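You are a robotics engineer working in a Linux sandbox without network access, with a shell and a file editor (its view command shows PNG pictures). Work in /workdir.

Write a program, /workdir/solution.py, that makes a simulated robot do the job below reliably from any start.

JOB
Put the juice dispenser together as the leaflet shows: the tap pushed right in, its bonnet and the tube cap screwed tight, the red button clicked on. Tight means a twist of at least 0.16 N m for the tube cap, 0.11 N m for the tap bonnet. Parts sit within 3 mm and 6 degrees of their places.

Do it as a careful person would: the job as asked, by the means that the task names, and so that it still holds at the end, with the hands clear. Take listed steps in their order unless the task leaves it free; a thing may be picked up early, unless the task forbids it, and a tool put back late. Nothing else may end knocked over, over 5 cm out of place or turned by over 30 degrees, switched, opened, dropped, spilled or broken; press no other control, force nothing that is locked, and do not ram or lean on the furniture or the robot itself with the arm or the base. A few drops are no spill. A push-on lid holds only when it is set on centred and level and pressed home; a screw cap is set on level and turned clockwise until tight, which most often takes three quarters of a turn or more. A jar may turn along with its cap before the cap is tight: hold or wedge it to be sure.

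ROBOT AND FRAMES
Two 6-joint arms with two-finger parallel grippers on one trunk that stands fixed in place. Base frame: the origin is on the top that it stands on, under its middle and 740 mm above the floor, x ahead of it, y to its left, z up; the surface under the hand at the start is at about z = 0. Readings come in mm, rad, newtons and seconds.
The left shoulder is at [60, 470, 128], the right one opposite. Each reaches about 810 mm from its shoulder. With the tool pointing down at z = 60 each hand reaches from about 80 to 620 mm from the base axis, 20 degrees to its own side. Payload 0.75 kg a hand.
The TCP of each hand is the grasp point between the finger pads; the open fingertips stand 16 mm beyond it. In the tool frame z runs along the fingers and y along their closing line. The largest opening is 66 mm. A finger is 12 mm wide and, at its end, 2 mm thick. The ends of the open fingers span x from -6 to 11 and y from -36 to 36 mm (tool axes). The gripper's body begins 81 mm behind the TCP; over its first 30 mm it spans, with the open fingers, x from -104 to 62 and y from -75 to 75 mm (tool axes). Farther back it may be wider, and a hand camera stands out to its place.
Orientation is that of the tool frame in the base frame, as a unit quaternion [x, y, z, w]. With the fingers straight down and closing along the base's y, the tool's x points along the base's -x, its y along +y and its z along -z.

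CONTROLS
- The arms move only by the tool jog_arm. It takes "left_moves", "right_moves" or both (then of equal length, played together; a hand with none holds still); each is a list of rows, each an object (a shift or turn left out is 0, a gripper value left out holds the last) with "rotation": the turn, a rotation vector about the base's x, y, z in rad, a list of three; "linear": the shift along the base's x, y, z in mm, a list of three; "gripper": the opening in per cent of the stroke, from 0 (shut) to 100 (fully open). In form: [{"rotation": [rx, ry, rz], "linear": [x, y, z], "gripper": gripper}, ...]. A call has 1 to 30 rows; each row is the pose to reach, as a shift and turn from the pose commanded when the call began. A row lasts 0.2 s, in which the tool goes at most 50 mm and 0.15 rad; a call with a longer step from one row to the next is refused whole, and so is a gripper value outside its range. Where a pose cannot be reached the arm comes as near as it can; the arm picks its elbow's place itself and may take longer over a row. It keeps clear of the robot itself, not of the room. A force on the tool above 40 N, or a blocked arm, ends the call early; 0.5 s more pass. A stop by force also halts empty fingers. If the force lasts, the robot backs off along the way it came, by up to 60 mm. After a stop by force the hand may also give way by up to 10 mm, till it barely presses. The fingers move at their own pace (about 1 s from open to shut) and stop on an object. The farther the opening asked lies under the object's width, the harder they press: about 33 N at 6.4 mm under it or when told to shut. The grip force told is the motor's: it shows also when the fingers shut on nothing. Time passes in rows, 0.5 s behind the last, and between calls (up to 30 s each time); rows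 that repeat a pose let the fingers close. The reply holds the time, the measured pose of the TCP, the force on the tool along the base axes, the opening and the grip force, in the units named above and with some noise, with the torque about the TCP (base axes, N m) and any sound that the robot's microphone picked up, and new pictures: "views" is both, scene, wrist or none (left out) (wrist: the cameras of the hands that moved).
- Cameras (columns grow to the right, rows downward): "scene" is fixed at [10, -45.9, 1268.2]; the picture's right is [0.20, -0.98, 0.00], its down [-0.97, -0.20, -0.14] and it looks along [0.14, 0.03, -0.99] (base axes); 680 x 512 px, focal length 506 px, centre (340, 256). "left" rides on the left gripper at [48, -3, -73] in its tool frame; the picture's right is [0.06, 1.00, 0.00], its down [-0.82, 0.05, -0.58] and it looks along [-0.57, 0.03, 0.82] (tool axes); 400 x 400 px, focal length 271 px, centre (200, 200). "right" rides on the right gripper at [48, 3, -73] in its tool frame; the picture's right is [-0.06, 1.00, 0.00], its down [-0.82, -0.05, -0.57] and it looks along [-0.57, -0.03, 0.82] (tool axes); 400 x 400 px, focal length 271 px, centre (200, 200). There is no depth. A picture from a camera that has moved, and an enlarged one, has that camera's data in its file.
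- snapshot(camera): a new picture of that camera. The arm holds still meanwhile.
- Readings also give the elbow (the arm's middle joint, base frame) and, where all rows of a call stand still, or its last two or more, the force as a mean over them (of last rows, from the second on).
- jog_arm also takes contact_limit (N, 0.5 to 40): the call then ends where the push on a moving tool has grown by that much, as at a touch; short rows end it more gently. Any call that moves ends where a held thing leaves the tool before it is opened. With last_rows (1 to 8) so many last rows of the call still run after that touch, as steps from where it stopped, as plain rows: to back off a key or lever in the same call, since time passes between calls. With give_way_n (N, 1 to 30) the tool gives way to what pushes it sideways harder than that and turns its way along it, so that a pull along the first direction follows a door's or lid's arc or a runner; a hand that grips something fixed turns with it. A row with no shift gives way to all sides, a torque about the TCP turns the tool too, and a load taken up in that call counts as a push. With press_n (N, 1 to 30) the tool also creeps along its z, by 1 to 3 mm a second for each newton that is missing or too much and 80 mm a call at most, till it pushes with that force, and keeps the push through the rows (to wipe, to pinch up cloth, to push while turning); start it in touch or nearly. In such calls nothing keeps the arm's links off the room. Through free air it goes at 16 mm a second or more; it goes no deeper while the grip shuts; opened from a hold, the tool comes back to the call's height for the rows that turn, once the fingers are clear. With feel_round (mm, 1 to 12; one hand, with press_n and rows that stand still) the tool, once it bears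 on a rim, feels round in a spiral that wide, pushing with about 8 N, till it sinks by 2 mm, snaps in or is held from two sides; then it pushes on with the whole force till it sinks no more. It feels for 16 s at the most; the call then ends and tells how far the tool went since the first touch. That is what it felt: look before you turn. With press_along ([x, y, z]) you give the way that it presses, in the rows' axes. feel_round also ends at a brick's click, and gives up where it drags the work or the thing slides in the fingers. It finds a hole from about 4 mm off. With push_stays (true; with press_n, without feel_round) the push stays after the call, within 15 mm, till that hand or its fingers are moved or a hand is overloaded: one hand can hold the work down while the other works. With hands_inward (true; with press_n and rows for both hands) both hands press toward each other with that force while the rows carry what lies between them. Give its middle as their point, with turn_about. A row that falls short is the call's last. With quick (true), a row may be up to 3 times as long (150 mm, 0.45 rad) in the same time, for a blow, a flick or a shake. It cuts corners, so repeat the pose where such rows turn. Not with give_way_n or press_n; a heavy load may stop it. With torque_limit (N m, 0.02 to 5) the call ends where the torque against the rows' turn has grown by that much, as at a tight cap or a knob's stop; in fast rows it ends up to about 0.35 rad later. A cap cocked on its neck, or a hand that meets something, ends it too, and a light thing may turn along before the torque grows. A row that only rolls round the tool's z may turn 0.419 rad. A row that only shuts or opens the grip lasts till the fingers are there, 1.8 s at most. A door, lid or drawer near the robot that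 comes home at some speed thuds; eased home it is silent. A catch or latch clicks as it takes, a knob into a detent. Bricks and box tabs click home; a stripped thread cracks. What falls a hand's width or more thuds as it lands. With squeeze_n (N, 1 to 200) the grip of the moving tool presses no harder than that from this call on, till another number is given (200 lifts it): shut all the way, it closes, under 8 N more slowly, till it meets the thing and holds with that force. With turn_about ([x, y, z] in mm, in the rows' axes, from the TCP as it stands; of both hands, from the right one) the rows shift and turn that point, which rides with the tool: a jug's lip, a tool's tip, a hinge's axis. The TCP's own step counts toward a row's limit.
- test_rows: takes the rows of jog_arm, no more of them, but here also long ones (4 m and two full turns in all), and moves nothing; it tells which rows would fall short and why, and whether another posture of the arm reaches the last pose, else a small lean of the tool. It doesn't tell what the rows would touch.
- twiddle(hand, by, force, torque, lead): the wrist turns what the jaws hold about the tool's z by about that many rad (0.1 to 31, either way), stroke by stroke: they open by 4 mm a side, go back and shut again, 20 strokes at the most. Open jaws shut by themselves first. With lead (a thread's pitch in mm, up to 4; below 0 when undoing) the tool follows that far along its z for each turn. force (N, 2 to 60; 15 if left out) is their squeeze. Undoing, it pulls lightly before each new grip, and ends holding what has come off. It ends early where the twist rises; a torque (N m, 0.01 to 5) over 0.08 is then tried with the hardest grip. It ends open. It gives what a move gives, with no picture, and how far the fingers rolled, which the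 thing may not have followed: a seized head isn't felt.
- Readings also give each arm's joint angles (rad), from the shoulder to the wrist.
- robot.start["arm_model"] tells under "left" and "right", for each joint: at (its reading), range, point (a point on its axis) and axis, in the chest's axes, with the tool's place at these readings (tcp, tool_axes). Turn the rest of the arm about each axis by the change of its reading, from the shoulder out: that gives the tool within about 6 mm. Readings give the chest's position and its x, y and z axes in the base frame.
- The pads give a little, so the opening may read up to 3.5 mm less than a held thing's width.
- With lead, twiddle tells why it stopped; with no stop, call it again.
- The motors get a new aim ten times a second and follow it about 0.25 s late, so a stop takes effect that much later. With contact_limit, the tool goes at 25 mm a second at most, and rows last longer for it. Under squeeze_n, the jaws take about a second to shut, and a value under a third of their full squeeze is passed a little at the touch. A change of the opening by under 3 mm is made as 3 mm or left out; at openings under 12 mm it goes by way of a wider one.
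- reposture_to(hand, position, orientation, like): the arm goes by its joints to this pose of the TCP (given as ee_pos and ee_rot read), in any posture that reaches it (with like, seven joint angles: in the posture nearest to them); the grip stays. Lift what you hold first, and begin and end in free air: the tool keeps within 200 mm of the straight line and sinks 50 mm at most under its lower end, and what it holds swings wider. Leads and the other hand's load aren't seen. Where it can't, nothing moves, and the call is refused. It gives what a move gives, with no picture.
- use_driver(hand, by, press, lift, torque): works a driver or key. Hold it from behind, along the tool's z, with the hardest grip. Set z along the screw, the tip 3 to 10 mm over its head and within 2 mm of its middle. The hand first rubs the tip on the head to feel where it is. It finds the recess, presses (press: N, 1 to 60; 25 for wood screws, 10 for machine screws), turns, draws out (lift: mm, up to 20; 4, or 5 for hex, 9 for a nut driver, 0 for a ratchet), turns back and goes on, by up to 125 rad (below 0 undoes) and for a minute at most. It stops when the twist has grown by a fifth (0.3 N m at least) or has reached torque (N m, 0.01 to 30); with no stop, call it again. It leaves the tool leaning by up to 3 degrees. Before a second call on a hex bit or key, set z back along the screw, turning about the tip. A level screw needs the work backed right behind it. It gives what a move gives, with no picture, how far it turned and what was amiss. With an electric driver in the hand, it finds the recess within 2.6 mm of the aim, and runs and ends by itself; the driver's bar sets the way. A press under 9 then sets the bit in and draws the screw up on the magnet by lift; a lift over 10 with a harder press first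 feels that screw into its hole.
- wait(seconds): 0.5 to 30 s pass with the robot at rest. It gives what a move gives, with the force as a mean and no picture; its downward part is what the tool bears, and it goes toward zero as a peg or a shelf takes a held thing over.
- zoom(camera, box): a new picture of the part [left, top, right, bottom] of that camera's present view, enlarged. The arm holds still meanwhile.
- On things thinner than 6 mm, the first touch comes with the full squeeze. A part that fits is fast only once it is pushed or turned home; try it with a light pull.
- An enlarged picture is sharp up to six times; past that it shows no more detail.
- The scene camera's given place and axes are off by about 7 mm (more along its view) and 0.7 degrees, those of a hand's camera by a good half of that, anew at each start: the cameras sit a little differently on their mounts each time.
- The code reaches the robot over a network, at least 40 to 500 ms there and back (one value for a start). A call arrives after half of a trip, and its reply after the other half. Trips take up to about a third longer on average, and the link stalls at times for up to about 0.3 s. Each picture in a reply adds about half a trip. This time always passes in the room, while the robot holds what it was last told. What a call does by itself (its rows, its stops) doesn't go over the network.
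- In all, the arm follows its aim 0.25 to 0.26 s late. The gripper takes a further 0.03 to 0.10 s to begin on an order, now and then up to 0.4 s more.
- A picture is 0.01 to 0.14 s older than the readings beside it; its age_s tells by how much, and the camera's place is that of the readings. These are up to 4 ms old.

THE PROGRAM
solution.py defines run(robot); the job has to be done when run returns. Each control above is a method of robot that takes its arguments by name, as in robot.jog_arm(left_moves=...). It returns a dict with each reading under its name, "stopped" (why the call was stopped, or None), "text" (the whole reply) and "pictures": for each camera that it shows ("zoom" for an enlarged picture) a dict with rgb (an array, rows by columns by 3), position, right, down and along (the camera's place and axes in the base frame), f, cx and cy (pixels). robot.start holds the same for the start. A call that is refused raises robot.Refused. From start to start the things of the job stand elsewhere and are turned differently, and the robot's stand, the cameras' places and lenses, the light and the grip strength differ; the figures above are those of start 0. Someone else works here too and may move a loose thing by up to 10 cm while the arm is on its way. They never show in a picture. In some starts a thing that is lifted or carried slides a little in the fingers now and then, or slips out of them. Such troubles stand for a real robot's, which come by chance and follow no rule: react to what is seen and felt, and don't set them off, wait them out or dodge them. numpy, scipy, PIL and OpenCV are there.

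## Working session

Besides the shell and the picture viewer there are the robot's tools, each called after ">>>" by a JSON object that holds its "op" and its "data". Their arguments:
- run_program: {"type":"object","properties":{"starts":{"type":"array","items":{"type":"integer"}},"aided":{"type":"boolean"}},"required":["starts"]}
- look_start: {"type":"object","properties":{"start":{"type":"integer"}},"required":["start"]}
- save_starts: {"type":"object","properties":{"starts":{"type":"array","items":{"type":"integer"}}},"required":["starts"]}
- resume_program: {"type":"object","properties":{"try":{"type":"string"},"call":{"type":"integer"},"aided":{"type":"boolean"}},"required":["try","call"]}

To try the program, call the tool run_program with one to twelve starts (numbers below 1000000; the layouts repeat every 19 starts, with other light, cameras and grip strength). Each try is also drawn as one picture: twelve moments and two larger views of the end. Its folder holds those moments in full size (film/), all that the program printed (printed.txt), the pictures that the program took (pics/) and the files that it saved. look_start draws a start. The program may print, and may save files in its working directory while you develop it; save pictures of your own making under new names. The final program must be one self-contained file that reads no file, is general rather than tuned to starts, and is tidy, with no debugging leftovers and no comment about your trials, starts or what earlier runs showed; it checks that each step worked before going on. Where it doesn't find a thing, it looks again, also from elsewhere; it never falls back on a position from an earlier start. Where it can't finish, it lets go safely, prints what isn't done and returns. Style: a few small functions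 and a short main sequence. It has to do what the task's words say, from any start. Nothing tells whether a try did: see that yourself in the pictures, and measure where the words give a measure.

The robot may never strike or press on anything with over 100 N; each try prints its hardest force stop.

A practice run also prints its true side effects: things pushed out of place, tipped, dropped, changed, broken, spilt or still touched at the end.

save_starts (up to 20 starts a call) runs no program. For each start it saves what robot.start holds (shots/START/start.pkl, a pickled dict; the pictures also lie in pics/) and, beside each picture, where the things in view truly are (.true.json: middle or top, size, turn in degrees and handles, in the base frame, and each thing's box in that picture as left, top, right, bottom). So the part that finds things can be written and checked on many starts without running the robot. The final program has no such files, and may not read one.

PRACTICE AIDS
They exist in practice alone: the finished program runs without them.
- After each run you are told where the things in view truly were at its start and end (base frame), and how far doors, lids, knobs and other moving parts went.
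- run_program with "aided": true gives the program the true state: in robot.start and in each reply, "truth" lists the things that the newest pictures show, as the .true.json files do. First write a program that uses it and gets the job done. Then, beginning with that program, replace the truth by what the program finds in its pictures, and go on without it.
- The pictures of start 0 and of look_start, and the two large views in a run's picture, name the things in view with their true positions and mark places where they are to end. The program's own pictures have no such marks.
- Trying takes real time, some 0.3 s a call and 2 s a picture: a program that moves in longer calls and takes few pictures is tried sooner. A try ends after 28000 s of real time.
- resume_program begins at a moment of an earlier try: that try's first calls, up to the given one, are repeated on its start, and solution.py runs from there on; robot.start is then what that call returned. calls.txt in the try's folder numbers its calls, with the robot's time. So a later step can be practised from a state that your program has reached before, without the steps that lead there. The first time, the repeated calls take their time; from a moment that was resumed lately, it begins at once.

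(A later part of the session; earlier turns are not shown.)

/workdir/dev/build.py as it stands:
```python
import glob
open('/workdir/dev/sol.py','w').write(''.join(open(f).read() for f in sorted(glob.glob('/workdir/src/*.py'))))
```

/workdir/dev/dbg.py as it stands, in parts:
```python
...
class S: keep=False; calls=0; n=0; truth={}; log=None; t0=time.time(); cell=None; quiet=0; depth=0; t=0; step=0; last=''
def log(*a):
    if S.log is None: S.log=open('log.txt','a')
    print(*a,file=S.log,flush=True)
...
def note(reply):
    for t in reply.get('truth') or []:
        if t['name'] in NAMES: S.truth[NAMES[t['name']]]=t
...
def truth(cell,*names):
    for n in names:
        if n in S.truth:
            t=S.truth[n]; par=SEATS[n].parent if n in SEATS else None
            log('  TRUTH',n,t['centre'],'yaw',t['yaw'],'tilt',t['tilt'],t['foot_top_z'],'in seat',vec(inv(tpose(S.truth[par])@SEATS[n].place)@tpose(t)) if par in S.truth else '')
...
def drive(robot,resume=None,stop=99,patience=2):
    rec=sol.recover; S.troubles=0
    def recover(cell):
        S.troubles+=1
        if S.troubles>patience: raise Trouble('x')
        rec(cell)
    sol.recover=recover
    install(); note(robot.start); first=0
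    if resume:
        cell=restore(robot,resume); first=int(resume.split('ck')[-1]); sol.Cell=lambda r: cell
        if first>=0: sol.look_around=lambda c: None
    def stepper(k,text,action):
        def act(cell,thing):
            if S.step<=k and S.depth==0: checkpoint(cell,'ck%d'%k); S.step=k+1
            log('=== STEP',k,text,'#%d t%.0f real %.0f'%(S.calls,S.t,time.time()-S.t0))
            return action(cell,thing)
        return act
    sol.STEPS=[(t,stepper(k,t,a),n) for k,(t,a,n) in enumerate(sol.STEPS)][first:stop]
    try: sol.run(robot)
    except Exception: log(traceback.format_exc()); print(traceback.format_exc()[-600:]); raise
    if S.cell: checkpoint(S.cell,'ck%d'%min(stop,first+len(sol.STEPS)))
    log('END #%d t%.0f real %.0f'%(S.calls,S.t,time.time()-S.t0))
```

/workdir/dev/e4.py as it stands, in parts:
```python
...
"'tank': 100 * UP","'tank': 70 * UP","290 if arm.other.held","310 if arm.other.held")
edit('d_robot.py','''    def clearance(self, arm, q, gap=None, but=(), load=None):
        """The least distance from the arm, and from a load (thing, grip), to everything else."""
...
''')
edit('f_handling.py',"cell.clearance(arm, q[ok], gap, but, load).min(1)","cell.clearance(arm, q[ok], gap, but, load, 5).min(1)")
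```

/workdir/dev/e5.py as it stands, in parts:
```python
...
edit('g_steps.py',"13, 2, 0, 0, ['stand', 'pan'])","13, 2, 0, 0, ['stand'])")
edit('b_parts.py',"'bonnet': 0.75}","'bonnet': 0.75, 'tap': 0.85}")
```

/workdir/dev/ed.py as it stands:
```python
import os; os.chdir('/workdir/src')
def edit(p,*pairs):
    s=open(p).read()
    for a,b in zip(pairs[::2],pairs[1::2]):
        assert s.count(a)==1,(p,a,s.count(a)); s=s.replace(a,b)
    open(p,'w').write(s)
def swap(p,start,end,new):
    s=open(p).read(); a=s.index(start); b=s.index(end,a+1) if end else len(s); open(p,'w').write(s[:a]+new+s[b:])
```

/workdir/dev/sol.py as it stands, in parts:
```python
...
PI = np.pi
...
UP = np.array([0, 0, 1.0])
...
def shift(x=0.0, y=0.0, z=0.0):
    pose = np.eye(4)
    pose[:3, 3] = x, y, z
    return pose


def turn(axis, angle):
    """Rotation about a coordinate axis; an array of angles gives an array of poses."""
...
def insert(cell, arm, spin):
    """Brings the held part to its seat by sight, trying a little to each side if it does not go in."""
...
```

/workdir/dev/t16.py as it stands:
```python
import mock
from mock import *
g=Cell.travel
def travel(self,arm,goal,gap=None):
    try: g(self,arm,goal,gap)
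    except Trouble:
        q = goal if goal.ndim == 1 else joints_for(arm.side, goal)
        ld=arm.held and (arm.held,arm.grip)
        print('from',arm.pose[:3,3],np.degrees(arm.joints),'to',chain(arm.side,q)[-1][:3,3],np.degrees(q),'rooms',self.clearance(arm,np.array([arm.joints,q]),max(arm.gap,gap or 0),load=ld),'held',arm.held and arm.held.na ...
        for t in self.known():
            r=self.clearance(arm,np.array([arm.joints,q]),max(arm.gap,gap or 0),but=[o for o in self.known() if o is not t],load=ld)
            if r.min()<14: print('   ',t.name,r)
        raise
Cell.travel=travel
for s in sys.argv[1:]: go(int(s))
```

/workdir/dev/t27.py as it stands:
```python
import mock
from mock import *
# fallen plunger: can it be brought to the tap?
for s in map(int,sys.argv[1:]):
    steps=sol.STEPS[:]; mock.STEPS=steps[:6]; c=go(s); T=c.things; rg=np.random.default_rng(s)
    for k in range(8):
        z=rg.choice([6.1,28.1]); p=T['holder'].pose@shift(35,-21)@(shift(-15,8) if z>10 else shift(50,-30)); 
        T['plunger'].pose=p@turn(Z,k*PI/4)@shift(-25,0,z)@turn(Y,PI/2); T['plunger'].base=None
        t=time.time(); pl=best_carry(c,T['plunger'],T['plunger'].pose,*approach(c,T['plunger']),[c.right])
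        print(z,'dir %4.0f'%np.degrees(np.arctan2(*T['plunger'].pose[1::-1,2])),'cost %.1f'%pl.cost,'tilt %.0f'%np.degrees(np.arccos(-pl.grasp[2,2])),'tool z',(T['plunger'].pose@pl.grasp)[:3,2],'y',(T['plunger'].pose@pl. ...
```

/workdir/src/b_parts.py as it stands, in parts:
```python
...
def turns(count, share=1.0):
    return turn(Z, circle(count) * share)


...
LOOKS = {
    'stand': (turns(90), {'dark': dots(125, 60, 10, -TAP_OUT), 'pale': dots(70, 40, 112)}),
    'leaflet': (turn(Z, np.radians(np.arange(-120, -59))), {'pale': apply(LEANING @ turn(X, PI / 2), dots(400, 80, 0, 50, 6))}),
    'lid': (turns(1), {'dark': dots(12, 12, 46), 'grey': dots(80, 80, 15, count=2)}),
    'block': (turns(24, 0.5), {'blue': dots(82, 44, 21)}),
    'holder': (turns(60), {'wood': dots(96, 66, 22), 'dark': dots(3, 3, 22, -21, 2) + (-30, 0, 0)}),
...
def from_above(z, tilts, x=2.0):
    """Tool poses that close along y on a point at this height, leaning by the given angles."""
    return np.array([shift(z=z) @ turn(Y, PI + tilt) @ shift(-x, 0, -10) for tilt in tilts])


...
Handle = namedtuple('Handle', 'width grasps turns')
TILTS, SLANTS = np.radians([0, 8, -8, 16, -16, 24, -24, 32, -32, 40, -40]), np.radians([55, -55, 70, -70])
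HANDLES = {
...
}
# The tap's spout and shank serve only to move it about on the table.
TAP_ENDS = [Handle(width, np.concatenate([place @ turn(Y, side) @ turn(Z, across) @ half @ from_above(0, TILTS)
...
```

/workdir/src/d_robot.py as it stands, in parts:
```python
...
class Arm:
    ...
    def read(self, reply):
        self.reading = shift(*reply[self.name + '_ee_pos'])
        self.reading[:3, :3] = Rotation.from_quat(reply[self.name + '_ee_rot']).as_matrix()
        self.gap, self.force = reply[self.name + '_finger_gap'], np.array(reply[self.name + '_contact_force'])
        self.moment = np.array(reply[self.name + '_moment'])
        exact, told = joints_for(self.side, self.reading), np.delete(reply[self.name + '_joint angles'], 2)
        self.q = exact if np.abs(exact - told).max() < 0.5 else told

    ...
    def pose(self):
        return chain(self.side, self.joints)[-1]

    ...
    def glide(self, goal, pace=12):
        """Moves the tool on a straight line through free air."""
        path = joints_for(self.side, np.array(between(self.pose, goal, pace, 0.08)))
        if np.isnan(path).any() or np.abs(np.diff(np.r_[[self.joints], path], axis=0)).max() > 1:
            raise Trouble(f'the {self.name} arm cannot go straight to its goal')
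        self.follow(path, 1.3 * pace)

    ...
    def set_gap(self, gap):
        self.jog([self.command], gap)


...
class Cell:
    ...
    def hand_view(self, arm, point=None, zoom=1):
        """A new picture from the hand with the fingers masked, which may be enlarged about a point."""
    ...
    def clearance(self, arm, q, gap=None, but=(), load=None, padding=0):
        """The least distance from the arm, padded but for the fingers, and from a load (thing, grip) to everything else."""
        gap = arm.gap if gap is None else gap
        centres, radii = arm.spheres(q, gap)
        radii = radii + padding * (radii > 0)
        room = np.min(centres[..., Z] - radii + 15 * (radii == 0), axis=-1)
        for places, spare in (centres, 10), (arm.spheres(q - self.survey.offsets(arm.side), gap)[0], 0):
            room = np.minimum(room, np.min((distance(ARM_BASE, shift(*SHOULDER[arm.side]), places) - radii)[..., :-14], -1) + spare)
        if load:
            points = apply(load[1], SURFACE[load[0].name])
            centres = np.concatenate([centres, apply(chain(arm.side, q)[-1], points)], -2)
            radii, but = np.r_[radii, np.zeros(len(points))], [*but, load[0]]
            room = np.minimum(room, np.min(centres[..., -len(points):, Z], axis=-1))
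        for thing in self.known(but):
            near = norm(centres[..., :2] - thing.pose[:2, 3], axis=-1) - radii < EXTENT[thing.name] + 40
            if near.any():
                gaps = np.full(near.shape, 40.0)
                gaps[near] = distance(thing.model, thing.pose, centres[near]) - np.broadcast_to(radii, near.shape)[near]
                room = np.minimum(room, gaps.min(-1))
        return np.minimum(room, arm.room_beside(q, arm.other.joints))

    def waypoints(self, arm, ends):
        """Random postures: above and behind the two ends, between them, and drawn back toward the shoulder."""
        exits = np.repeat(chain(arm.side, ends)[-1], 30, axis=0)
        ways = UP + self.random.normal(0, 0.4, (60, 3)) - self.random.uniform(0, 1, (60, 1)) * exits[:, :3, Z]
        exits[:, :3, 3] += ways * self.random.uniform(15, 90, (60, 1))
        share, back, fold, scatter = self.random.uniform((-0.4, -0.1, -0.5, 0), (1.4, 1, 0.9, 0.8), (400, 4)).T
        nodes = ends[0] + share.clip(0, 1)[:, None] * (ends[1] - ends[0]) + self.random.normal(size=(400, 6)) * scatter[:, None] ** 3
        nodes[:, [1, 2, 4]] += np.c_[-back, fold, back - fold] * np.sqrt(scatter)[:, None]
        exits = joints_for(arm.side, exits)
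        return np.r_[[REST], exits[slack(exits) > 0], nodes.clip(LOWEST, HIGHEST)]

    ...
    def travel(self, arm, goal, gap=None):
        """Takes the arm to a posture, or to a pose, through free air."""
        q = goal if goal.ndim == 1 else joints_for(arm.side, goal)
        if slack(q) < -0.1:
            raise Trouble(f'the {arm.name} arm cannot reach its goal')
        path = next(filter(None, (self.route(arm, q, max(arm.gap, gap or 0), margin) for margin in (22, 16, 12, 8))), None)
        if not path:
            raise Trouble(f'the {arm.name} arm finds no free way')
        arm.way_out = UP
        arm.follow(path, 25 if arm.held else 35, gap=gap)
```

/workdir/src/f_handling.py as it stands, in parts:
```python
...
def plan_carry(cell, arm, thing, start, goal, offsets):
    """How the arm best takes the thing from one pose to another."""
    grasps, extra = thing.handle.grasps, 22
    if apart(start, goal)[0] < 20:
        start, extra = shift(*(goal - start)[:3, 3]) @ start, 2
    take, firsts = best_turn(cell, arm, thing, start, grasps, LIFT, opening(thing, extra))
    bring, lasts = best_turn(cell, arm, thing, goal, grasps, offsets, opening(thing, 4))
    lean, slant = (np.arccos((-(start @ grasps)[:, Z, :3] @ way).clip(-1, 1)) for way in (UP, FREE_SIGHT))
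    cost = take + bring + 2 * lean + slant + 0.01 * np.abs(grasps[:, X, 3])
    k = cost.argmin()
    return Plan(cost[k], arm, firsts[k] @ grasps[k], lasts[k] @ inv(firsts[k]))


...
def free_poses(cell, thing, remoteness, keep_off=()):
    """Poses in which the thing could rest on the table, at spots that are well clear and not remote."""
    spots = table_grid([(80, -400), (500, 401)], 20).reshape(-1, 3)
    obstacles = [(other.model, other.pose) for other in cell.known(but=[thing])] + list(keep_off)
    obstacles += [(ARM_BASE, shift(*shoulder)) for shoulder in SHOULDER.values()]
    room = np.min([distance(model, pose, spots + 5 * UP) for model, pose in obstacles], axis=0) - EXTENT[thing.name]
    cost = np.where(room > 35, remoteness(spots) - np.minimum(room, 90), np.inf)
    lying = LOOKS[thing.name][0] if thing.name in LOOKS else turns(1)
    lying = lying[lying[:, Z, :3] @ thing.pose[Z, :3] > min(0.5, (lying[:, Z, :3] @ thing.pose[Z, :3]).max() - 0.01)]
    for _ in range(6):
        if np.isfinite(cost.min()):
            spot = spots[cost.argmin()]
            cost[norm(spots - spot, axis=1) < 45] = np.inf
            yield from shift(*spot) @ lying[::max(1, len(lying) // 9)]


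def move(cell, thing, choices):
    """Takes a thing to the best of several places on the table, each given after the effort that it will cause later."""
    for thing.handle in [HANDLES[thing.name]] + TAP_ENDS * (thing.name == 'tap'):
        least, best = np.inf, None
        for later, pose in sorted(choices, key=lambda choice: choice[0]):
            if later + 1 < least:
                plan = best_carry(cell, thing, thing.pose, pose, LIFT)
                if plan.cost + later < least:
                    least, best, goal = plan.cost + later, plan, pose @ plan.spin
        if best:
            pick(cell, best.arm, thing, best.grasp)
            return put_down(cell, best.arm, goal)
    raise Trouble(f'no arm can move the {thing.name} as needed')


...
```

```bash
cd /workdir/dev; cat > e1.py <<'EOF'
from ed import *
edit('b_parts.py',"np.radians([55, -55, 70, -70])","np.radians([50, -50, 62, -62])")
edit('d_robot.py',"        room = np.min(centres[..., Z] - radii + 15 * (radii == 0), axis=-1)\n",
"        room = np.min(centres[..., Z] - radii + np.clip(15 + 5 * centres[..., Z], 0, 15) * (radii == 0), axis=-1)\n")
edit('f_handling.py',"(-(start @ grasps)[:, Z, :3] @ way)","(-(start @ firsts @ grasps)[:, Z, :3] @ way)")
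EOF
python3 e1.py; cd /workdir/dev; python3 build.py; export OMP_NUM_THREADS=1; python3 t27.py 6 > /tmp/o1 & python3 t27.py 2; wait; cat /tmp/o1
```

```text
2 14s d d pan:l lean 32 q6 -74 sl 0.43 rm 10 | grid:l lean 32 q6 109 sl 0.42 rm 9 | block:l lean 0 q6 -17 sl 0.63 rm 22 | | tank:l lean 0 eye (17,-51) (50,-35) (25,-19) q6 -8 sl 0.27 rm 39 | tap:r lean 0 eye (1,30) (-49,-5) (-25,43) q6 -51 sl 0.59 rm 35 |
28.1 dir  -94 cost 6.8 tilt 62 tool z [ 0.   0.5 -0.9] y [ 1.  -0.1  0. ] 0.5s
6.1 dir  -49 cost 2.2 tilt 62 tool z [-0.3  0.4 -0.9] y [0.8 0.7 0. ] 0.4s
6.1 dir   -4 cost 3.7 tilt 62 tool z [-0.5  0.  -0.9] y [0.1 1.  0. ] 0.6s
6.1 dir   41 cost inf tilt 0 tool z [-0.8 -0.7 -0. ] y [-0.7  0.8  0. ] 0.3s
6.1 dir   86 cost inf tilt 0 tool z [-0.1 -1.  -0. ] y [-1.   0.1  0. ] 0.2s
28.1 dir  131 cost 6.0 tilt 62 tool z [ 0.3 -0.4 -0.9] y [-0.8 -0.7  0. ] 0.3s
6.1 dir  176 cost 2.1 tilt 62 tool z [ 0.5 -0.  -0.9] y [-0.1 -1.   0. ] 0.5s
6.1 dir -139 cost 4.0 tilt 62 tool z [ 0.4  0.3 -0.9] y [-0.7  0.8  0. ] 0.3s
6 24s pan:l lean 0 ->(140,240) d d d pan:l lean 32 q6 -8 sl 0.17 rm 10 | grid:l lean 32 q6 -7 sl 0.24 rm 9 | block:l lean 0 q6 -27 sl 0.59 rm 22 | | tank:l lean 8 eye (8,-54) (46,-31) (35,-35) q6 -140 sl 0.25 rm 43 | tap:r lean 0 ->(100,-100) tap:l lean 8 eye (19,-46) (-42,-49) (-26,-5) q6 103 sl 0.28 rm 21 |
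6.1 dir  -91 cost inf tilt 0 tool z [ 0.  1. -0.] y [ 1. -0.  0.] 0.4s
28.1 dir  -46 cost 9.9 tilt 62 tool z [-0.3  0.3 -0.9] y [0.7 0.7 0. ] 0.5s
28.1 dir   -1 cost 9.8 tilt 62 tool z [-0.5  0.  -0.9] y [0. 1. 0.] 0.5s
6.1 dir   44 cost inf tilt 0 tool z [-0.7 -0.7 -0. ] y [-0.7  0.7  0. ] 0.5s
28.1 dir   89 cost 9.8 tilt 62 tool z [-0.  -0.5 -0.9] y [-1.  0.  0.] 0.4s
6.1 dir  134 cost 9.7 tilt 62 tool z [ 0.3 -0.3 -0.9] y [-0.7 -0.7  0. ] 0.7s
28.1 dir  179 cost 10.2 tilt 62 tool z [ 0.5 -0.  -0.9] y [-0. -1.  0.] 0.5s
6.1 dir -136 cost inf tilt 0 tool z [ 0.7  0.7 -0. ] y [ 0.7 -0.7  0. ] 0.3s
```

```bash
cd /workdir/dev; cat > e1.py <<'EOF'
from ed import *
swap('b_parts.py',"# The tap's spout and shank serve",None,'''# The tap's spout and shank, and a fallen plunger's foot, serve only to move these parts about on the table.
SPARE_HANDLES = {
    'tap': [Handle(width, np.concatenate([place @ turn(Y, side) @ turn(Z, across) @ half @ from_above(0, TILTS)
                                          for side in (PI / 2, -PI / 2) for half in turns(2)]), turns(1))
            for width, place, across in ((11.6, shift(z=-25), 0), (18, shift(y=46), PI / 2))],
    'plunger': [Handle(12.2, from_above(12, [PI / 2, -PI / 2]) @ shift(z=-2), turns(36))],
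}
''')
edit('f_handling.py',"TAP_ENDS * (thing.name == 'tap')","SPARE_HANDLES.get(thing.name, [])",
"""    lying = LOOKS[thing.name][0] if thing.name in LOOKS else turns(1)
    lying = lying[lying[:, Z, :3] @ thing.pose[Z, :3] > min(0.5, (lying[:, Z, :3] @ thing.pose[Z, :3]).max() - 0.01)]
""","""    lying = LOOKS[thing.name][0]
    likeness = lying[:, Z, :3] @ thing.pose[Z, :3]
    lying = lying[(likeness > likeness.max() - 0.01) & (lying[:, Z, 3] < 20)]
""")
EOF
python3 e1.py; cd /workdir/dev; python3 build.py
cat >> dbg.py <<'EOF'
def peek(cell,tag,*names):
    note(cell.robot.snapshot(camera='scene')); S.calls+=1; log('  PEEK',tag); truth(cell,*names)
def drop_once(name,aside=(3,4)):
    ch=sol.check_hold; done=[]
    def check_hold(cell,view,arm):
        if arm.held.name==name and not done:
            done.append(1); h=arm.held; arm.glide(shift(*aside,-10)@arm.pose); arm.set_gap(arm.gap+10); arm.glide(shift(z=20)@arm.pose); arm.set_gap(0); view=cell.hand_view(arm); log('DROPPED'); truth(cell,name)
        return ch(cell,view,arm)
    sol.check_hold=check_hold
def more_wedges(n):
    w=sol.wedge
    def wedge(cell,arm,cap,tool):
        for k in range(n):
            r=w(cell,arm,cap,tool); cell.hand_view(arm); log('WEDGE',r,arm.pose[:3,3]); truth(cell,'tube','cap')
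            if not r: break
        return r
    sol.wedge=wedge
EOF
cat > full.py <<'EOF'
import sys; sys.path.insert(0,'/workdir/dev')
from dbg import *
def run(robot):
    if int(robot.start['left_ee_pos'][0]*10)%2: drop_once('plunger')
    more_wedges(3)
    S.keep=True; drive(robot,patience=7)
EOF
cp full.py ../solution.py; export OMP_NUM_THREADS=1; python3 t16.py 7 8 > /tmp/o1 & python3 t16.py 10 13; wait; cat /tmp/o1
```

```text
10 37s bonnet:r lean 0 ->(120,-100) d d d d pan:l lean 32 q6 -7 sl 0.19 rm 10 | grid:l lean 32 q6 -30 sl 0.14 rm 9 | block:l lean 0 q6 -27 sl 0.60 rm 22 | | tank:l lean 8 eye (8,-50) (-51,-39) (-34,-14) q6 145 sl 0.29 rm 55 | tap:r lean 0 ->(400,-40) tap:l lean 32 eye (19,-38) (-37,-47) (-19,0) q6 69 sl 0.35 rm 42 | plunger:r lean 16 q6 152 sl 0.28 rm 19 | bonnet:r lean 16 q6 -152 sl 0.29 rm 17 | rolls 123..34 | button:r lean 16 q6 152 sl 0.29 rm 22 | tube:r lean 40 q6 154 sl 0.26 rm 23 | cap:r lean 32 q6 149 sl 0.34 rm 19 | rolls 160..-160 | rolls 120..37 | lid:r lean 40 q6 151 sl 0.31 rm 32 |
from [215.7 250.4  69.8] [ 43.8  10.3 115.   14.9  83.6  23.3] to [317.3 100.8  83.8] [ 45.9  10.3 111.8  35.1  38.8 113.1] rooms [39.3  8.9] held grid
    stand [39.3  8.9]
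13 54s pan:l lean 0 ->(160,220) bonnet:r lean 8 ->(100,-80) d d tank:l lean 8 ->(480,260) pan:l lean 8 ->(80,220) pan:l lean 32 q6 105 sl 0.41 rm 10 | grid:l lean 0 ->(180,260) grid:l lean 32 !!!! fit the drip grid: the left arm finds no free way (line ['fit_in_stand', 'fit', 'insert', 'travel', 'travel'])
7 25s pan:l lean 0 ->(240,220) block:l lean 0 ->(80,220) d d pan:l lean 40 q6 86 sl 0.39 rm 11 | grid:l lean 32 q6 112 sl 0.52 rm 9 | block:l lean 0 q6 -18 sl 0.63 rm 22 | | tank:l lean 0 eye (24,-50) (46,-24) (51,-33) q6 -10 sl 0.27 rm 45 | tap:r lean 0 eye (1,36) (-43,-8) (-44,43) q6 125 sl 0.63 rm 41 | plunger:r lean 32 q6 144 sl 0.43 rm 13 | bonnet:r lean 40 q6 107 sl 0.38 rm 19 | rolls -77..-160 | button:r lean 32 q6 135 sl 0.47 rm 22 | tube:l lean 40 q6 102 sl 0.68 rm 23 | cap:r lean 32 q6 -141 sl 0.48 rm 18 | rolls 160..-160 | rolls -80..-160 | lid:r lean 32 q6 147 sl 0.37 rm 32 |
8 54s pan:l lean 0 ->(220,260) d d d pan:l lean 32 q6 -54 sl 0.13 rm 10 | grid:l lean 0 ->(240,260) grid:l lean 32 q6 -12 sl 0.21 rm 9 | block:l lean 8 q6 -33 sl 0.43 rm 22 | | tank:l lean 0 eye (-11,-46) (48,-34) (-40,-31) q6 138 sl 0.27 rm 55 | tap:r lean 0 ->(180,-100) tap:l lean 8 eye (6,-38) (-9,3) (-32,-53) q6 -72 sl 0.31 rm 24 | plunger:r lean 24 q6 -146 sl 0.38 rm 11 | bonnet:r lean 16 q6 -147 sl 0.38 rm 12 | rolls 117..28 | button:r lean 16 q6 -149 sl 0.34 rm 11 | tube:r lean 40 q6 -154 sl 0.25 rm 23 | cap:r lean 32 q6 -142 sl 0.41 rm 19 | rolls 160..-160 | rolls 114..31 | lid:r lean 40 q6 -151 sl 0.30 rm 32 |
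```

```bash
cd /workdir/dev; cat > e1.py <<'EOF'
from ed import *
edit('d_robot.py',"for margin in (22, 16, 12, 8))","for margin in (22, 16, 12, 8, 8, 5))",
"""        ways = UP + self.random.normal(0, 0.4, (60, 3)) - self.random.uniform(0, 1, (60, 1)) * exits[:, :3, Z]
""","""        scatter, back = self.random.uniform(0, (0.6, 1.5), (60, 2)).T[..., None]
        ways = UP + scatter * self.random.normal(size=(60, 3)) - back * exits[:, :3, Z]
""")
EOF
python3 e1.py; cd /workdir/dev; python3 build.py;  export OMP_NUM_THREADS=1; python3 t16.py 13 32 | grep -c '!!!' & python3 t16.py 51 70 | grep -c '!!!'; wait
```

```text
0
0
```

>>> {"op": "run_program", "data": {"starts": [102,103,105,108], "aided": true}}

```text
start 102: the program crashed; ended at 462 s after 216 calls; force stops 0; side effects: none; picture: runs/079_start102/film.png
truly, at the start (base frame, mm): dispenser stand middle [285.0, -23.0, 74.0], turned 87.0 degrees; drip pan middle [302.0, 157.0, 8.0], turned -53.0 degrees; drip grid middle [153.0, 356.0, 11.0], turned -97.0 degrees; cooling block middle [79.0, 166.0, 11.0], turned -172.0 degrees; juice tank middle [363.0, 329.0, 60.0], turned -54.0 degrees; tap body middle [44.0, -154.0, 12.0], turned 56.0 degrees; valve plunger middle [205.0, -348.0, 35.0], turned -93.0 degrees; ice tube middle [483.0, -41.0, 60.0], turned 28.0 degrees; tank lid middle [368.0, -323.0, 24.0], turned 78.0 degrees; tap bonnet middle [167.0, -177.0, 8.0], turned -76.0 degrees; tap button middle [244.0, -478.0, 8.0], turned 111.0 degrees; tube cap middle [359.0, -176.0, 8.0], turned -59.0 degrees; tap holder middle [227.0, -314.0, 14.0], turned -93.0 degrees; leaflet middle [575.0, -320.0, 133.0], turned -92.0 degrees
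truly, at the end (base frame, mm): dispenser stand middle [244.0, 48.0, 74.0], turned 85.0 degrees; drip pan middle [322.0, 42.0, 14.0], turned -96.0 degrees; drip grid middle [153.0, 356.0, 11.0], turned -97.0 degrees; cooling block middle [440.0, 175.0, 11.0], turned 15.0 degrees; juice tank middle [363.0, 329.0, 60.0], turned -54.0 degrees; tap body middle [44.0, -154.0, 12.0], turned 56.0 degrees; valve plunger middle [205.0, -348.0, 35.0], turned -93.0 degrees; ice tube middle [483.0, -41.0, 60.0], turned 28.0 degrees; tank lid middle [368.0, -323.0, 24.0], turned 78.0 degrees; tap bonnet middle [167.0, -177.0, 8.0], turned -76.0 degrees; tap button middle [244.0, -478.0, 8.0], turned 111.0 degrees; tube cap middle [359.0, -176.0, 8.0], turned -59.0 degrees; tap holder middle [227.0, -314.0, 14.0], turned -93.0 degrees; leaflet middle [575.0, -320.0, 133.0], turned -92.0 degrees
^^^^^^^^^^^
  File "/workdir/dev/dbg.py", line 53, in g
    try: r=f(*a,**k)
           ~^^^^^^^^
  File "/workdir/dev/dbg.py", line 30, in g
    r=f(*a,**k); after(r,*a,**k); return r
                 ~~~~~^^^^^^^^^^
  File "/workdir/dev/dbg.py", line 105, in <lambda>
    wrap(sol,'is_seated',lambda r,cell,arm,thing,h: (log('  misfit',np.array(sol.misfit(cell,thing,h))*(1,1,57.3)),truth(cell,thing.name)))
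                                                                    ~~~~~~~~~~~~~~~~~~~~~~~~~~~~~~~~~~^~~~~~~~~~~
ValueError: operands could not be broadcast together with shapes (4,) (3,) 

Traceback (most recent call last):
  File "solution.py", line 6, in run
    S.keep=True; drive(robot,patience=7)
                 ~~~~~^^^^^^^^^^^^^^^^^^
  File "/workdir/dev/dbg.py", line 127, in drive
    try: sol.run(robot)
         ~~~~~~~^^^^^^^
  File "/workdir/dev/sol.py", line 1983, in run
    persist(cell, action, cell.things[name])
    ~~~~~~~^^^^^^^^^^^^^^^^^^^^^^^^^^^^^^^^^
  File "/workdir/dev/sol.py", line 1945, in persist
    action(cell, thing)
    ~~~~~~^^^^^^^^^^^^^
  File "/workdir/dev/dbg.py", line 124, in act
    return action(cell,thing)
  File "/workdir/dev/sol.py", line 1731, in fit_in_stand
    fit(cell, thing)
    ~~~^^^^^^^^^^^^^
  File "/workdir/dev/dbg.py", line 53, in g
    try: r=f(*a,**k)
           ~^^^^^^^^
  File "/workdir/dev/sol.py", line 1654, in fit
    if not is_seated(cell, arm, thing, seat.rest):
           ~~~~~~~~~^^^^^^^^^^^^^^^^^^^^^^^^^^^^^
  File "/workdir/dev/dbg.py", line 53, in g
    try: r=f(*a,**k)
           ~^^^^^^^^
  File "/workdir/dev/dbg.py", line 30, in g
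    r=f(*a,**k); after(r,*a,**k); return r
                 ~~~~~^^^^^^^^^^
  File "/workdir/dev/dbg.py", line 105, in <lambda>
    wrap(sol,'is_seated',lambda r,cell,arm,thing,h: (log('  misfit',np.array(sol.misfit(cell,thing,h))*(1,1,57.3)),truth(cell,thing.name)))
                                                                    ~~~~~~~~~~~~~~~~~~~~~~~~~~~~~~~~~~^~~~~~~~~~~
ValueError: operands could not be broadcast together with shapes (4,) (3,)

start 103: the program crashed; ended at 256 s after 101 calls; force stops 0; side effects: none; picture: runs/079_start103/film.png
truly, at the start (base frame, mm): dispenser stand middle [387.0, -1.0, 74.0], turned -92.0 degrees; drip pan middle [230.0, 147.0, 8.0], turned -90.0 degrees; drip grid middle [375.0, 187.0, 11.0], turned 0.0 degrees; cooling block middle [255.0, 479.0, 11.0], turned 39.0 degrees; juice tank middle [524.0, 222.0, 60.0], turned 177.0 degrees; tap body middle [57.0, -245.0, 12.0], turned -13.0 degrees; valve plunger middle [254.0, -345.0, 35.0], turned -86.0 degrees; ice tube middle [440.0, -129.0, 60.0], turned -34.0 degrees; tank lid middle [420.0, -281.0, 24.0], turned -79.0 degrees; tap bonnet middle [81.0, -106.0, 8.0], turned 111.0 degrees; tap button middle [184.0, -347.0, 8.0], turned -151.0 degrees; tube cap middle [260.0, -176.0, 8.0], turned 144.0 degrees; tap holder middle [272.0, -309.0, 14.0], turned -86.0 degrees; leaflet middle [627.0, -260.0, 133.0], turned -90.0 degrees
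truly, at the end (base frame, mm): dispenser stand middle [387.0, -1.0, 74.0], turned -92.0 degrees; drip pan middle [309.0, 1.0, 14.0], turned 88.0 degrees; drip grid middle [375.0, 187.0, 11.0], turned 0.0 degrees; juice tank middle [524.0, 222.0, 60.0], turned 177.0 degrees; tap body middle [57.0, -245.0, 12.0], turned -13.0 degrees; valve plunger middle [254.0, -345.0, 35.0], turned -86.0 degrees; ice tube middle [440.0, -129.0, 60.0], turned -34.0 degrees; tank lid middle [420.0, -281.0, 24.0], turned -79.0 degrees; tap bonnet middle [81.0, -106.0, 8.0], turned 111.0 degrees; tap button middle [184.0, -347.0, 8.0], turned -151.0 degrees; tube cap middle [260.0, -176.0, 8.0], turned 144.0 degrees; tap holder middle [272.0, -309.0, 14.0], turned -86.0 degrees; leaflet middle [627.0, -260.0, 133.0], turned -90.0 degrees
^^^^^^^^^^^
  File "/workdir/dev/dbg.py", line 53, in g
    try: r=f(*a,**k)
           ~^^^^^^^^
  File "/workdir/dev/dbg.py", line 30, in g
    r=f(*a,**k); after(r,*a,**k); return r
                 ~~~~~^^^^^^^^^^
  File "/workdir/dev/dbg.py", line 105, in <lambda>
    wrap(sol,'is_seated',lambda r,cell,arm,thing,h: (log('  misfit',np.array(sol.misfit(cell,thing,h))*(1,1,57.3)),truth(cell,thing.name)))
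                                                                    ~~~~~~~~~~~~~~~~~~~~~~~~~~~~~~~~~~^~~~~~~~~~~
ValueError: operands could not be broadcast together with shapes (4,) (3,) 

Traceback (most recent call last):
  File "solution.py", line 6, in run
    S.keep=True; drive(robot,patience=7)
                 ~~~~~^^^^^^^^^^^^^^^^^^
  File "/workdir/dev/dbg.py", line 127, in drive
    try: sol.run(robot)
         ~~~~~~~^^^^^^^
  File "/workdir/dev/sol.py", line 1983, in run
    persist(cell, action, cell.things[name])
    ~~~~~~~^^^^^^^^^^^^^^^^^^^^^^^^^^^^^^^^^
  File "/workdir/dev/sol.py", line 1945, in persist
    action(cell, thing)
    ~~~~~~^^^^^^^^^^^^^
  File "/workdir/dev/dbg.py", line 124, in act
    return action(cell,thing)
  File "/workdir/dev/sol.py", line 1731, in fit_in_stand
    fit(cell, thing)
    ~~~^^^^^^^^^^^^^
  File "/workdir/dev/dbg.py", line 53, in g
    try: r=f(*a,**k)
           ~^^^^^^^^
  File "/workdir/dev/sol.py", line 1654, in fit
    if not is_seated(cell, arm, thing, seat.rest):
           ~~~~~~~~~^^^^^^^^^^^^^^^^^^^^^^^^^^^^^
  File "/workdir/dev/dbg.py", line 53, in g
    try: r=f(*a,**k)
           ~^^^^^^^^
  File "/workdir/dev/dbg.py", line 30, in g
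    r=f(*a,**k); after(r,*a,**k); return r
                 ~~~~~^^^^^^^^^^
  File "/workdir/dev/dbg.py", line 105, in <lambda>
    wrap(sol,'is_seated',lambda r,cell,arm,thing,h: (log('  misfit',np.array(sol.misfit(cell,thing,h))*(1,1,57.3)),truth(cell,thing.name)))
                                                                    ~~~~~~~~~~~~~~~~~~~~~~~~~~~~~~~~~~^~~~~~~~~~~
ValueError: operands could not be broadcast together with shapes (4,) (3,)

start 105: the program crashed; ended at 491 s after 214 calls; force stops 0; side effects: none; picture: runs/079_start105/film.png
truly, at the start (base frame, mm): dispenser stand middle [342.0, -38.0, 74.0], turned -85.0 degrees; drip pan middle [171.0, 253.0, 8.0], turned 3.0 degrees; drip grid middle [520.0, 298.0, 11.0], turned -17.0 degrees; cooling block middle [277.0, 350.0, 11.0], turned -90.0 degrees; juice tank middle [510.0, 147.0, 60.0], turned 103.0 degrees; tap body middle [67.0, -215.0, 12.0], turned 126.0 degrees; valve plunger middle [210.0, -364.0, 35.0], turned -94.0 degrees; ice tube middle [423.0, -222.0, 60.0], turned 61.0 degrees; tank lid middle [367.0, -341.0, 24.0], turned -86.0 degrees; tap bonnet middle [158.0, -68.0, 8.0], turned 113.0 degrees; tap button middle [337.0, -523.0, 8.0], turned 126.0 degrees; tube cap middle [301.0, -215.0, 8.0], turned 4.0 degrees; tap holder middle [233.0, -331.0, 14.0], turned -94.0 degrees; leaflet middle [570.0, -353.0, 133.0], turned -91.0 degrees
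truly, at the end (base frame, mm): dispenser stand middle [211.0, 59.0, 74.0], turned -94.0 degrees; drip pan middle [134.0, 64.0, 15.0], turned -95.0 degrees; drip grid middle [520.0, 298.0, 11.0], turned -17.0 degrees; cooling block middle [277.0, 350.0, 11.0], turned -90.0 degrees; juice tank middle [510.0, 147.0, 60.0], turned 103.0 degrees; tap body middle [67.0, -215.0, 12.0], turned 126.0 degrees; valve plunger middle [210.0, -364.0, 35.0], turned -94.0 degrees; ice tube middle [423.0, -222.0, 60.0], turned 61.0 degrees; tank lid middle [367.0, -341.0, 24.0], turned -86.0 degrees; tap bonnet middle [123.0, -116.0, 8.0], turned 112.0 degrees; tap button middle [337.0, -523.0, 8.0], turned 126.0 degrees
^^^^^^^^^^^
  File "/workdir/dev/dbg.py", line 53, in g
    try: r=f(*a,**k)
           ~^^^^^^^^
  File "/workdir/dev/dbg.py", line 30, in g
    r=f(*a,**k); after(r,*a,**k); return r
                 ~~~~~^^^^^^^^^^
  File "/workdir/dev/dbg.py", line 105, in <lambda>
    wrap(sol,'is_seated',lambda r,cell,arm,thing,h: (log('  misfit',np.array(sol.misfit(cell,thing,h))*(1,1,57.3)),truth(cell,thing.name)))
                                                                    ~~~~~~~~~~~~~~~~~~~~~~~~~~~~~~~~~~^~~~~~~~~~~
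ValueError: operands could not be broadcast together with shapes (4,) (3,) 

Traceback (most recent call last):
  File "solution.py", line 6, in run
    S.keep=True; drive(robot,patience=7)
                 ~~~~~^^^^^^^^^^^^^^^^^^
  File "/workdir/dev/dbg.py", line 127, in drive
    try: sol.run(robot)
         ~~~~~~~^^^^^^^
  File "/workdir/dev/sol.py", line 1983, in run
    persist(cell, action, cell.things[name])
    ~~~~~~~^^^^^^^^^^^^^^^^^^^^^^^^^^^^^^^^^
  File "/workdir/dev/sol.py", line 1945, in persist
    action(cell, thing)
    ~~~~~~^^^^^^^^^^^^^
  File "/workdir/dev/dbg.py", line 124, in act
    return action(cell,thing)
  File "/workdir/dev/sol.py", line 1731, in fit_in_stand
    fit(cell, thing)
    ~~~^^^^^^^^^^^^^
  File "/workdir/dev/dbg.py", line 53, in g
    try: r=f(*a,**k)
           ~^^^^^^^^
  File "/workdir/dev/sol.py", line 1654, in fit
    if not is_seated(cell, arm, thing, seat.rest):
           ~~~~~~~~~^^^^^^^^^^^^^^^^^^^^^^^^^^^^^
  File "/workdir/dev/dbg.py", line 53, in g
    try: r=f(*a,**k)
           ~^^^^^^^^
  File "/workdir/dev/dbg.py", line 30, in g
    r=f(*a,**k); after(r,*a,**k); return r
                 ~~~~~^^^^^^^^^^
  File "/workdir/dev/dbg.py", line 105, in <lambda>
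    wrap(sol,'is_seated',lambda r,cell,arm,thing,h: (log('  misfit',np.array(sol.misfit(cell,thing,h))*(1,1,57.3)),truth(cell,thing.name)))
                                                                    ~~~~~~~~~~~~~~~~~~~~~~~~~~~~~~~~~~^~~~~~~~~~~
ValueError: operands could not be broadcast together with shapes (4,) (3,)

start 108: the program crashed; ended at 434 s after 208 calls; force stops 0; side effects: none; picture: runs/079_start108/film.png
truly, at the start (base frame, mm): dispenser stand middle [378.0, -14.0, 74.0], turned 93.0 degrees; drip pan middle [176.0, 165.0, 8.0], turned 58.0 degrees; drip grid middle [301.0, 243.0, 11.0], turned 140.0 degrees; cooling block middle [232.0, 411.0, 11.0], turned 148.0 degrees; juice tank middle [485.0, 171.0, 60.0], turned -108.0 degrees; tap body middle [176.0, -140.0, 12.0], turned -22.0 degrees; valve plunger middle [264.0, -302.0, 35.0], turned -90.0 degrees; ice tube middle [428.0, -131.0, 60.0], turned -85.0 degrees; tank lid middle [432.0, -258.0, 24.0], turned 88.0 degrees; tap bonnet middle [203.0, 23.0, 8.0], turned -137.0 degrees; tap button middle [97.0, -296.0, 8.0], turned 33.0 degrees; tube cap middle [271.0, -153.0, 8.0], turned 67.0 degrees; tap holder middle [285.0, -267.0, 14.0], turned -90.0 degrees; leaflet middle [628.0, -300.0, 133.0], turned -89.0 degrees
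truly, at the end (base frame, mm): dispenser stand middle [244.0, 70.0, 74.0], turned 94.0 degrees; drip pan middle [322.0, 77.0, 14.0], turned 94.0 degrees; drip grid middle [301.0, 243.0, 11.0], turned 140.0 degrees; cooling block middle [232.0, 411.0, 11.0], turned 148.0 degrees; juice tank middle [485.0, 171.0, 60.0], turned -108.0 degrees; tap body middle [176.0, -140.0, 12.0], turned -22.0 degrees; valve plunger middle [264.0, -302.0, 35.0], turned -90.0 degrees; ice tube middle [428.0, -131.0, 60.0], turned -85.0 degrees; tank lid middle [432.0, -258.0, 24.0], turned 88.0 degrees; tap bonnet middle [106.0, -82.0, 8.0], turned 173.0 degrees; tap button middle [97.0, -296.0, 8.0], turned 33.0 degrees; tube cap middle [271.0, -153.0, 8.0], turned 67.0 degrees; tap holder middle [285.0, -267.0, 14.0], turned -90.0 degrees; leaflet middle [628.0, -300.0, 133.0], turned -89.0 degrees
^^^^^^^^^^^
  File "/workdir/dev/dbg.py", line 53, in g
    try: r=f(*a,**k)
           ~^^^^^^^^
  File "/workdir/dev/dbg.py", line 30, in g
    r=f(*a,**k); after(r,*a,**k); return r
                 ~~~~~^^^^^^^^^^
  File "/workdir/dev/dbg.py", line 105, in <lambda>
    wrap(sol,'is_seated',lambda r,cell,arm,thing,h: (log('  misfit',np.array(sol.misfit(cell,thing,h))*(1,1,57.3)),truth(cell,thing.name)))
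                                                                    ~~~~~~~~~~~~~~~~~~~~~~~~~~~~~~~~~~^~~~~~~~~~~
ValueError: operands could not be broadcast together with shapes (4,) (3,) 

Traceback (most recent call last):
  File "solution.py", line 6, in run
    S.keep=True; drive(robot,patience=7)
                 ~~~~~^^^^^^^^^^^^^^^^^^
  File "/workdir/dev/dbg.py", line 127, in drive
    try: sol.run(robot)
         ~~~~~~~^^^^^^^
  File "/workdir/dev/sol.py", line 1983, in run
    persist(cell, action, cell.things[name])
    ~~~~~~~^^^^^^^^^^^^^^^^^^^^^^^^^^^^^^^^^
  File "/workdir/dev/sol.py", line 1945, in persist
    action(cell, thing)
    ~~~~~~^^^^^^^^^^^^^
  File "/workdir/dev/dbg.py", line 124, in act
    return action(cell,thing)
  File "/workdir/dev/sol.py", line 1731, in fit_in_stand
    fit(cell, thing)
    ~~~^^^^^^^^^^^^^
  File "/workdir/dev/dbg.py", line 53, in g
    try: r=f(*a,**k)
           ~^^^^^^^^
  File "/workdir/dev/sol.py", line 1654, in fit
    if not is_seated(cell, arm, thing, seat.rest):
           ~~~~~~~~~^^^^^^^^^^^^^^^^^^^^^^^^^^^^^
  File "/workdir/dev/dbg.py", line 53, in g
    try: r=f(*a,**k)
           ~^^^^^^^^
  File "/workdir/dev/dbg.py", line 30, in g
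    r=f(*a,**k); after(r,*a,**k); return r
                 ~~~~~^^^^^^^^^^
  File "/workdir/dev/dbg.py", line 105, in <lambda>
    wrap(sol,'is_seated',lambda r,cell,arm,thing,h: (log('  misfit',np.array(sol.misfit(cell,thing,h))*(1,1,57.3)),truth(cell,thing.name)))
                                                                    ~~~~~~~~~~~~~~~~~~~~~~~~~~~~~~~~~~^~~~~~~~~~~
ValueError: operands could not be broadcast together with shapes (4,) (3,)
```

```bash
cd /workdir/dev; python3 - <<'EOF'
s=open('dbg.py').read()
s=s.replace("*(1,1,57.3)),truth","*(1,1,57.3,57.3)),truth")
s=s.replace("        r=f(*a,**k); after(r,*a,**k); return r\n","        r=f(*a,**k)\n        try: after(r,*a,**k)\n        except Exception: log('HookError',traceback.format_exc()[-300:])\n        return r\n")
s=s.replace("print(traceback.format_exc()[-600:]); raise","print('CRASH',traceback.format_exc()[-300:]); return")
open('dbg.py','w').write(s)
EOF
./sm 079; grep -h "STEP\|> is_seated" ../runs/079*/log.txt
```

```text
## 079_start102 
 1 ValueError: operands could not be broadcast together with shapes (4,) (3,) 
## 079_start103 
 1 ValueError: operands could not be broadcast together with shapes (4,) (3,) 
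## 079_start105 
 1   s0 enter False
 1 ValueError: operands could not be broadcast together with shapes (4,) (3,) 
## 079_start108 
 1 ValueError: operands could not be broadcast together with shapes (4,) (3,) 
=== STEP 0 fit the drip pan #60 t174 real 192
-> is_seated left pan #209 t440 real 422
=== STEP 0 fit the drip pan #59 t161 real 187
-> is_seated left pan #93 t231 real 242
=== STEP 0 fit the drip pan #59 t185 real 197
-> is_seated left pan #205 t451 real 428
=== STEP 0 fit the drip pan #59 t169 real 183
-> is_seated left pan #201 t414 real 398
```

>>> {"op": "run_program", "data": {"starts": [102,103,105,108], "aided": true}}

```text
start 102: the program ran to its end; ended at 3051 s after 1510 calls; force stops 0; side effects: none; picture: runs/080_start102/film.png
truly, at the start (base frame, mm): dispenser stand middle [285.0, -23.0, 74.0], turned 87.0 degrees; drip pan middle [302.0, 157.0, 8.0], turned -53.0 degrees; drip grid middle [153.0, 356.0, 11.0], turned -97.0 degrees; cooling block middle [79.0, 166.0, 11.0], turned -172.0 degrees; juice tank middle [363.0, 329.0, 60.0], turned -54.0 degrees; tap body middle [44.0, -154.0, 12.0], turned 56.0 degrees; valve plunger middle [205.0, -348.0, 35.0], turned -93.0 degrees; ice tube middle [483.0, -41.0, 60.0], turned 28.0 degrees; tank lid middle [368.0, -323.0, 24.0], turned 78.0 degrees; tap bonnet middle [167.0, -177.0, 8.0], turned -76.0 degrees; tap button middle [244.0, -478.0, 8.0], turned 111.0 degrees; tube cap middle [359.0, -176.0, 8.0], turned -59.0 degrees; tap holder middle [227.0, -314.0, 14.0], turned -93.0 degrees; leaflet middle [575.0, -320.0, 133.0], turned -92.0 degrees
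truly, at the end (base frame, mm): dispenser stand middle [236.0, 57.0, 74.0], turned 90.0 degrees; drip pan middle [314.0, 57.0, 14.0], turned -90.0 degrees; drip grid middle [315.0, 56.0, 21.0], turned 90.0 degrees; cooling block middle [192.0, 57.0, 123.0], turned -90.0 degrees; juice tank middle [205.0, 55.0, 195.0], turned 83.0 degrees; tap body middle [293.0, 45.0, 150.0], turned 83.0 degrees; ice tube middle [210.0, 60.0, 203.0], turned 111.0 degrees; tank lid middle [368.0, -323.0, 24.0], turned 78.0 degrees; tap bonnet middle [315.0, 42.0, 174.0], turned 172.0 degrees; tap button middle [317.0, 42.0, 196.0], turned 23.0 degrees; tube cap middle [228.0, 64.0, 256.0], turned -77.0 degrees
grid: the grid is not properly in the hand
grid: the grid is not properly in the hand
cap: the cap is not right down
cap: the cap does not show
cap: the cap is nowhere to be seen
cap: the cap is nowhere to be seen
cap: the cap is nowhere to be seen
Stopped: too much goes wrong with the cap. Not done: screw the cap tight, square the tap up, put the lid on

start 103: the program ran to its end; ended at 2721 s after 1429 calls; force stops 0; side effects: none; picture: runs/080_start103/film.png
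truly, at the start (base frame, mm): dispenser stand middle [387.0, -1.0, 74.0], turned -92.0 degrees; drip pan middle [230.0, 147.0, 8.0], turned -90.0 degrees; drip grid middle [375.0, 187.0, 11.0], turned 0.0 degrees; cooling block middle [255.0, 479.0, 11.0], turned 39.0 degrees; juice tank middle [524.0, 222.0, 60.0], turned 177.0 degrees; tap body middle [57.0, -245.0, 12.0], turned -13.0 degrees; valve plunger middle [254.0, -345.0, 35.0], turned -86.0 degrees; ice tube middle [440.0, -129.0, 60.0], turned -34.0 degrees; tank lid middle [420.0, -281.0, 24.0], turned -79.0 degrees; tap bonnet middle [81.0, -106.0, 8.0], turned 111.0 degrees; tap button middle [184.0, -347.0, 8.0], turned -151.0 degrees; tube cap middle [260.0, -176.0, 8.0], turned 144.0 degrees; tap holder middle [272.0, -309.0, 14.0], turned -86.0 degrees; leaflet middle [627.0, -260.0, 133.0], turned -90.0 degrees
truly, at the end (base frame, mm): dispenser stand middle [213.0, 66.0, 74.0], turned -90.0 degrees; drip pan middle [134.0, 65.0, 14.0], turned -89.0 degrees; drip grid middle [134.0, 64.0, 21.0], turned 91.0 degrees; cooling block middle [256.0, 66.0, 123.0], turned -90.0 degrees; juice tank middle [245.0, 64.0, 195.0], turned -90.0 degrees; tap body middle [157.0, 65.0, 150.0], turned -90.0 degrees; ice tube middle [256.0, 64.0, 199.0], turned 61.0 degrees; tank lid middle [256.0, 64.0, 272.0], turned 111.0 degrees; tap bonnet middle [134.0, 65.0, 174.0], turned -97.0 degrees; tap button middle [133.0, 66.0, 196.0], turned 98.0 degrees; tube cap middle [256.0, 64.0, 255.0], turned 105.0 degrees
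pan: stopped in row 5 (left hand): the held thing left the tool; the commanded pose is now the measured one
pan: the stand is not where it was
bonnet: the bonnet does not sit in its place
button: the button does not sit in its place

start 105: the program ran to its end; ended at 3362 s after 1386 calls; force stops 0; side effects: none; picture: runs/080_start105/film.png
truly, at the start (base frame, mm): dispenser stand middle [342.0, -38.0, 74.0], turned -85.0 degrees; drip pan middle [171.0, 253.0, 8.0], turned 3.0 degrees; drip grid middle [520.0, 298.0, 11.0], turned -17.0 degrees; cooling block middle [277.0, 350.0, 11.0], turned -90.0 degrees; juice tank middle [510.0, 147.0, 60.0], turned 103.0 degrees; tap body middle [67.0, -215.0, 12.0], turned 126.0 degrees; valve plunger middle [210.0, -364.0, 35.0], turned -94.0 degrees; ice tube middle [423.0, -222.0, 60.0], turned 61.0 degrees; tank lid middle [367.0, -341.0, 24.0], turned -86.0 degrees; tap bonnet middle [158.0, -68.0, 8.0], turned 113.0 degrees; tap button middle [337.0, -523.0, 8.0], turned 126.0 degrees; tube cap middle [301.0, -215.0, 8.0], turned 4.0 degrees; tap holder middle [233.0, -331.0, 14.0], turned -94.0 degrees; leaflet middle [570.0, -353.0, 133.0], turned -91.0 degrees
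truly, at the end (base frame, mm): dispenser stand middle [208.0, 67.0, 74.0], turned -86.0 degrees; drip pan middle [131.0, 62.0, 14.0], turned -85.0 degrees; drip grid middle [132.0, 63.0, 21.0], turned -85.0 degrees; cooling block middle [251.0, 70.0, 123.0], turned -86.0 degrees; juice tank middle [240.0, 68.0, 195.0], turned -86.0 degrees; tap body middle [152.0, 63.0, 150.0], turned -86.0 degrees; ice tube middle [252.0, 69.0, 199.0], turned -166.0 degrees; tank lid middle [251.0, 69.0, 272.0], turned 68.0 degrees; tap bonnet middle [129.0, 61.0, 174.0], turned -106.0 degrees; tap button middle [128.0, 61.0, 196.0], turned 71.0 degrees; tube cap middle [252.0, 69.0, 255.0], turned 29.0 degrees
tap: the tap is not where it was
plunger: the plunger is not properly in the hand
plunger: the plunger is not where it was
plunger: the plunger is not where it was

start 108: the program ran to its end; ended at 2646 s after 1360 calls; force stops 0; side effects: none; picture: runs/080_start108/film.png
truly, at the start (base frame, mm): dispenser stand middle [378.0, -14.0, 74.0], turned 93.0 degrees; drip pan middle [176.0, 165.0, 8.0], turned 58.0 degrees; drip grid middle [301.0, 243.0, 11.0], turned 140.0 degrees; cooling block middle [232.0, 411.0, 11.0], turned 148.0 degrees; juice tank middle [485.0, 171.0, 60.0], turned -108.0 degrees; tap body middle [176.0, -140.0, 12.0], turned -22.0 degrees; valve plunger middle [264.0, -302.0, 35.0], turned -90.0 degrees; ice tube middle [428.0, -131.0, 60.0], turned -85.0 degrees; tank lid middle [432.0, -258.0, 24.0], turned 88.0 degrees; tap bonnet middle [203.0, 23.0, 8.0], turned -137.0 degrees; tap button middle [97.0, -296.0, 8.0], turned 33.0 degrees; tube cap middle [271.0, -153.0, 8.0], turned 67.0 degrees; tap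 holder middle [285.0, -267.0, 14.0], turned -90.0 degrees; leaflet middle [628.0, -300.0, 133.0], turned -89.0 degrees
truly, at the end (base frame, mm): dispenser stand middle [245.0, 59.0, 74.0], turned 89.0 degrees; drip pan middle [322.0, 59.0, 14.0], turned 90.0 degrees; drip grid middle [321.0, 59.0, 21.0], turned -90.0 degrees; cooling block middle [201.0, 60.0, 123.0], turned 89.0 degrees; juice tank middle [212.0, 58.0, 195.0], turned 90.0 degrees; tap body middle [300.0, 57.0, 150.0], turned 90.0 degrees; ice tube middle [200.0, 58.0, 199.0], turned -140.0 degrees; tank lid middle [200.0, 58.0, 272.0], turned -151.0 degrees; tap bonnet middle [323.0, 57.0, 174.0], turned 161.0 degrees; tap button middle [324.0, 58.0, 196.0], turned -128.0 degrees; tube cap middle [200.0, 58.0, 255.0], turned 42.0 degrees
grid: the grid does not sit in its place
plunger: the plunger is not properly in the hand
```

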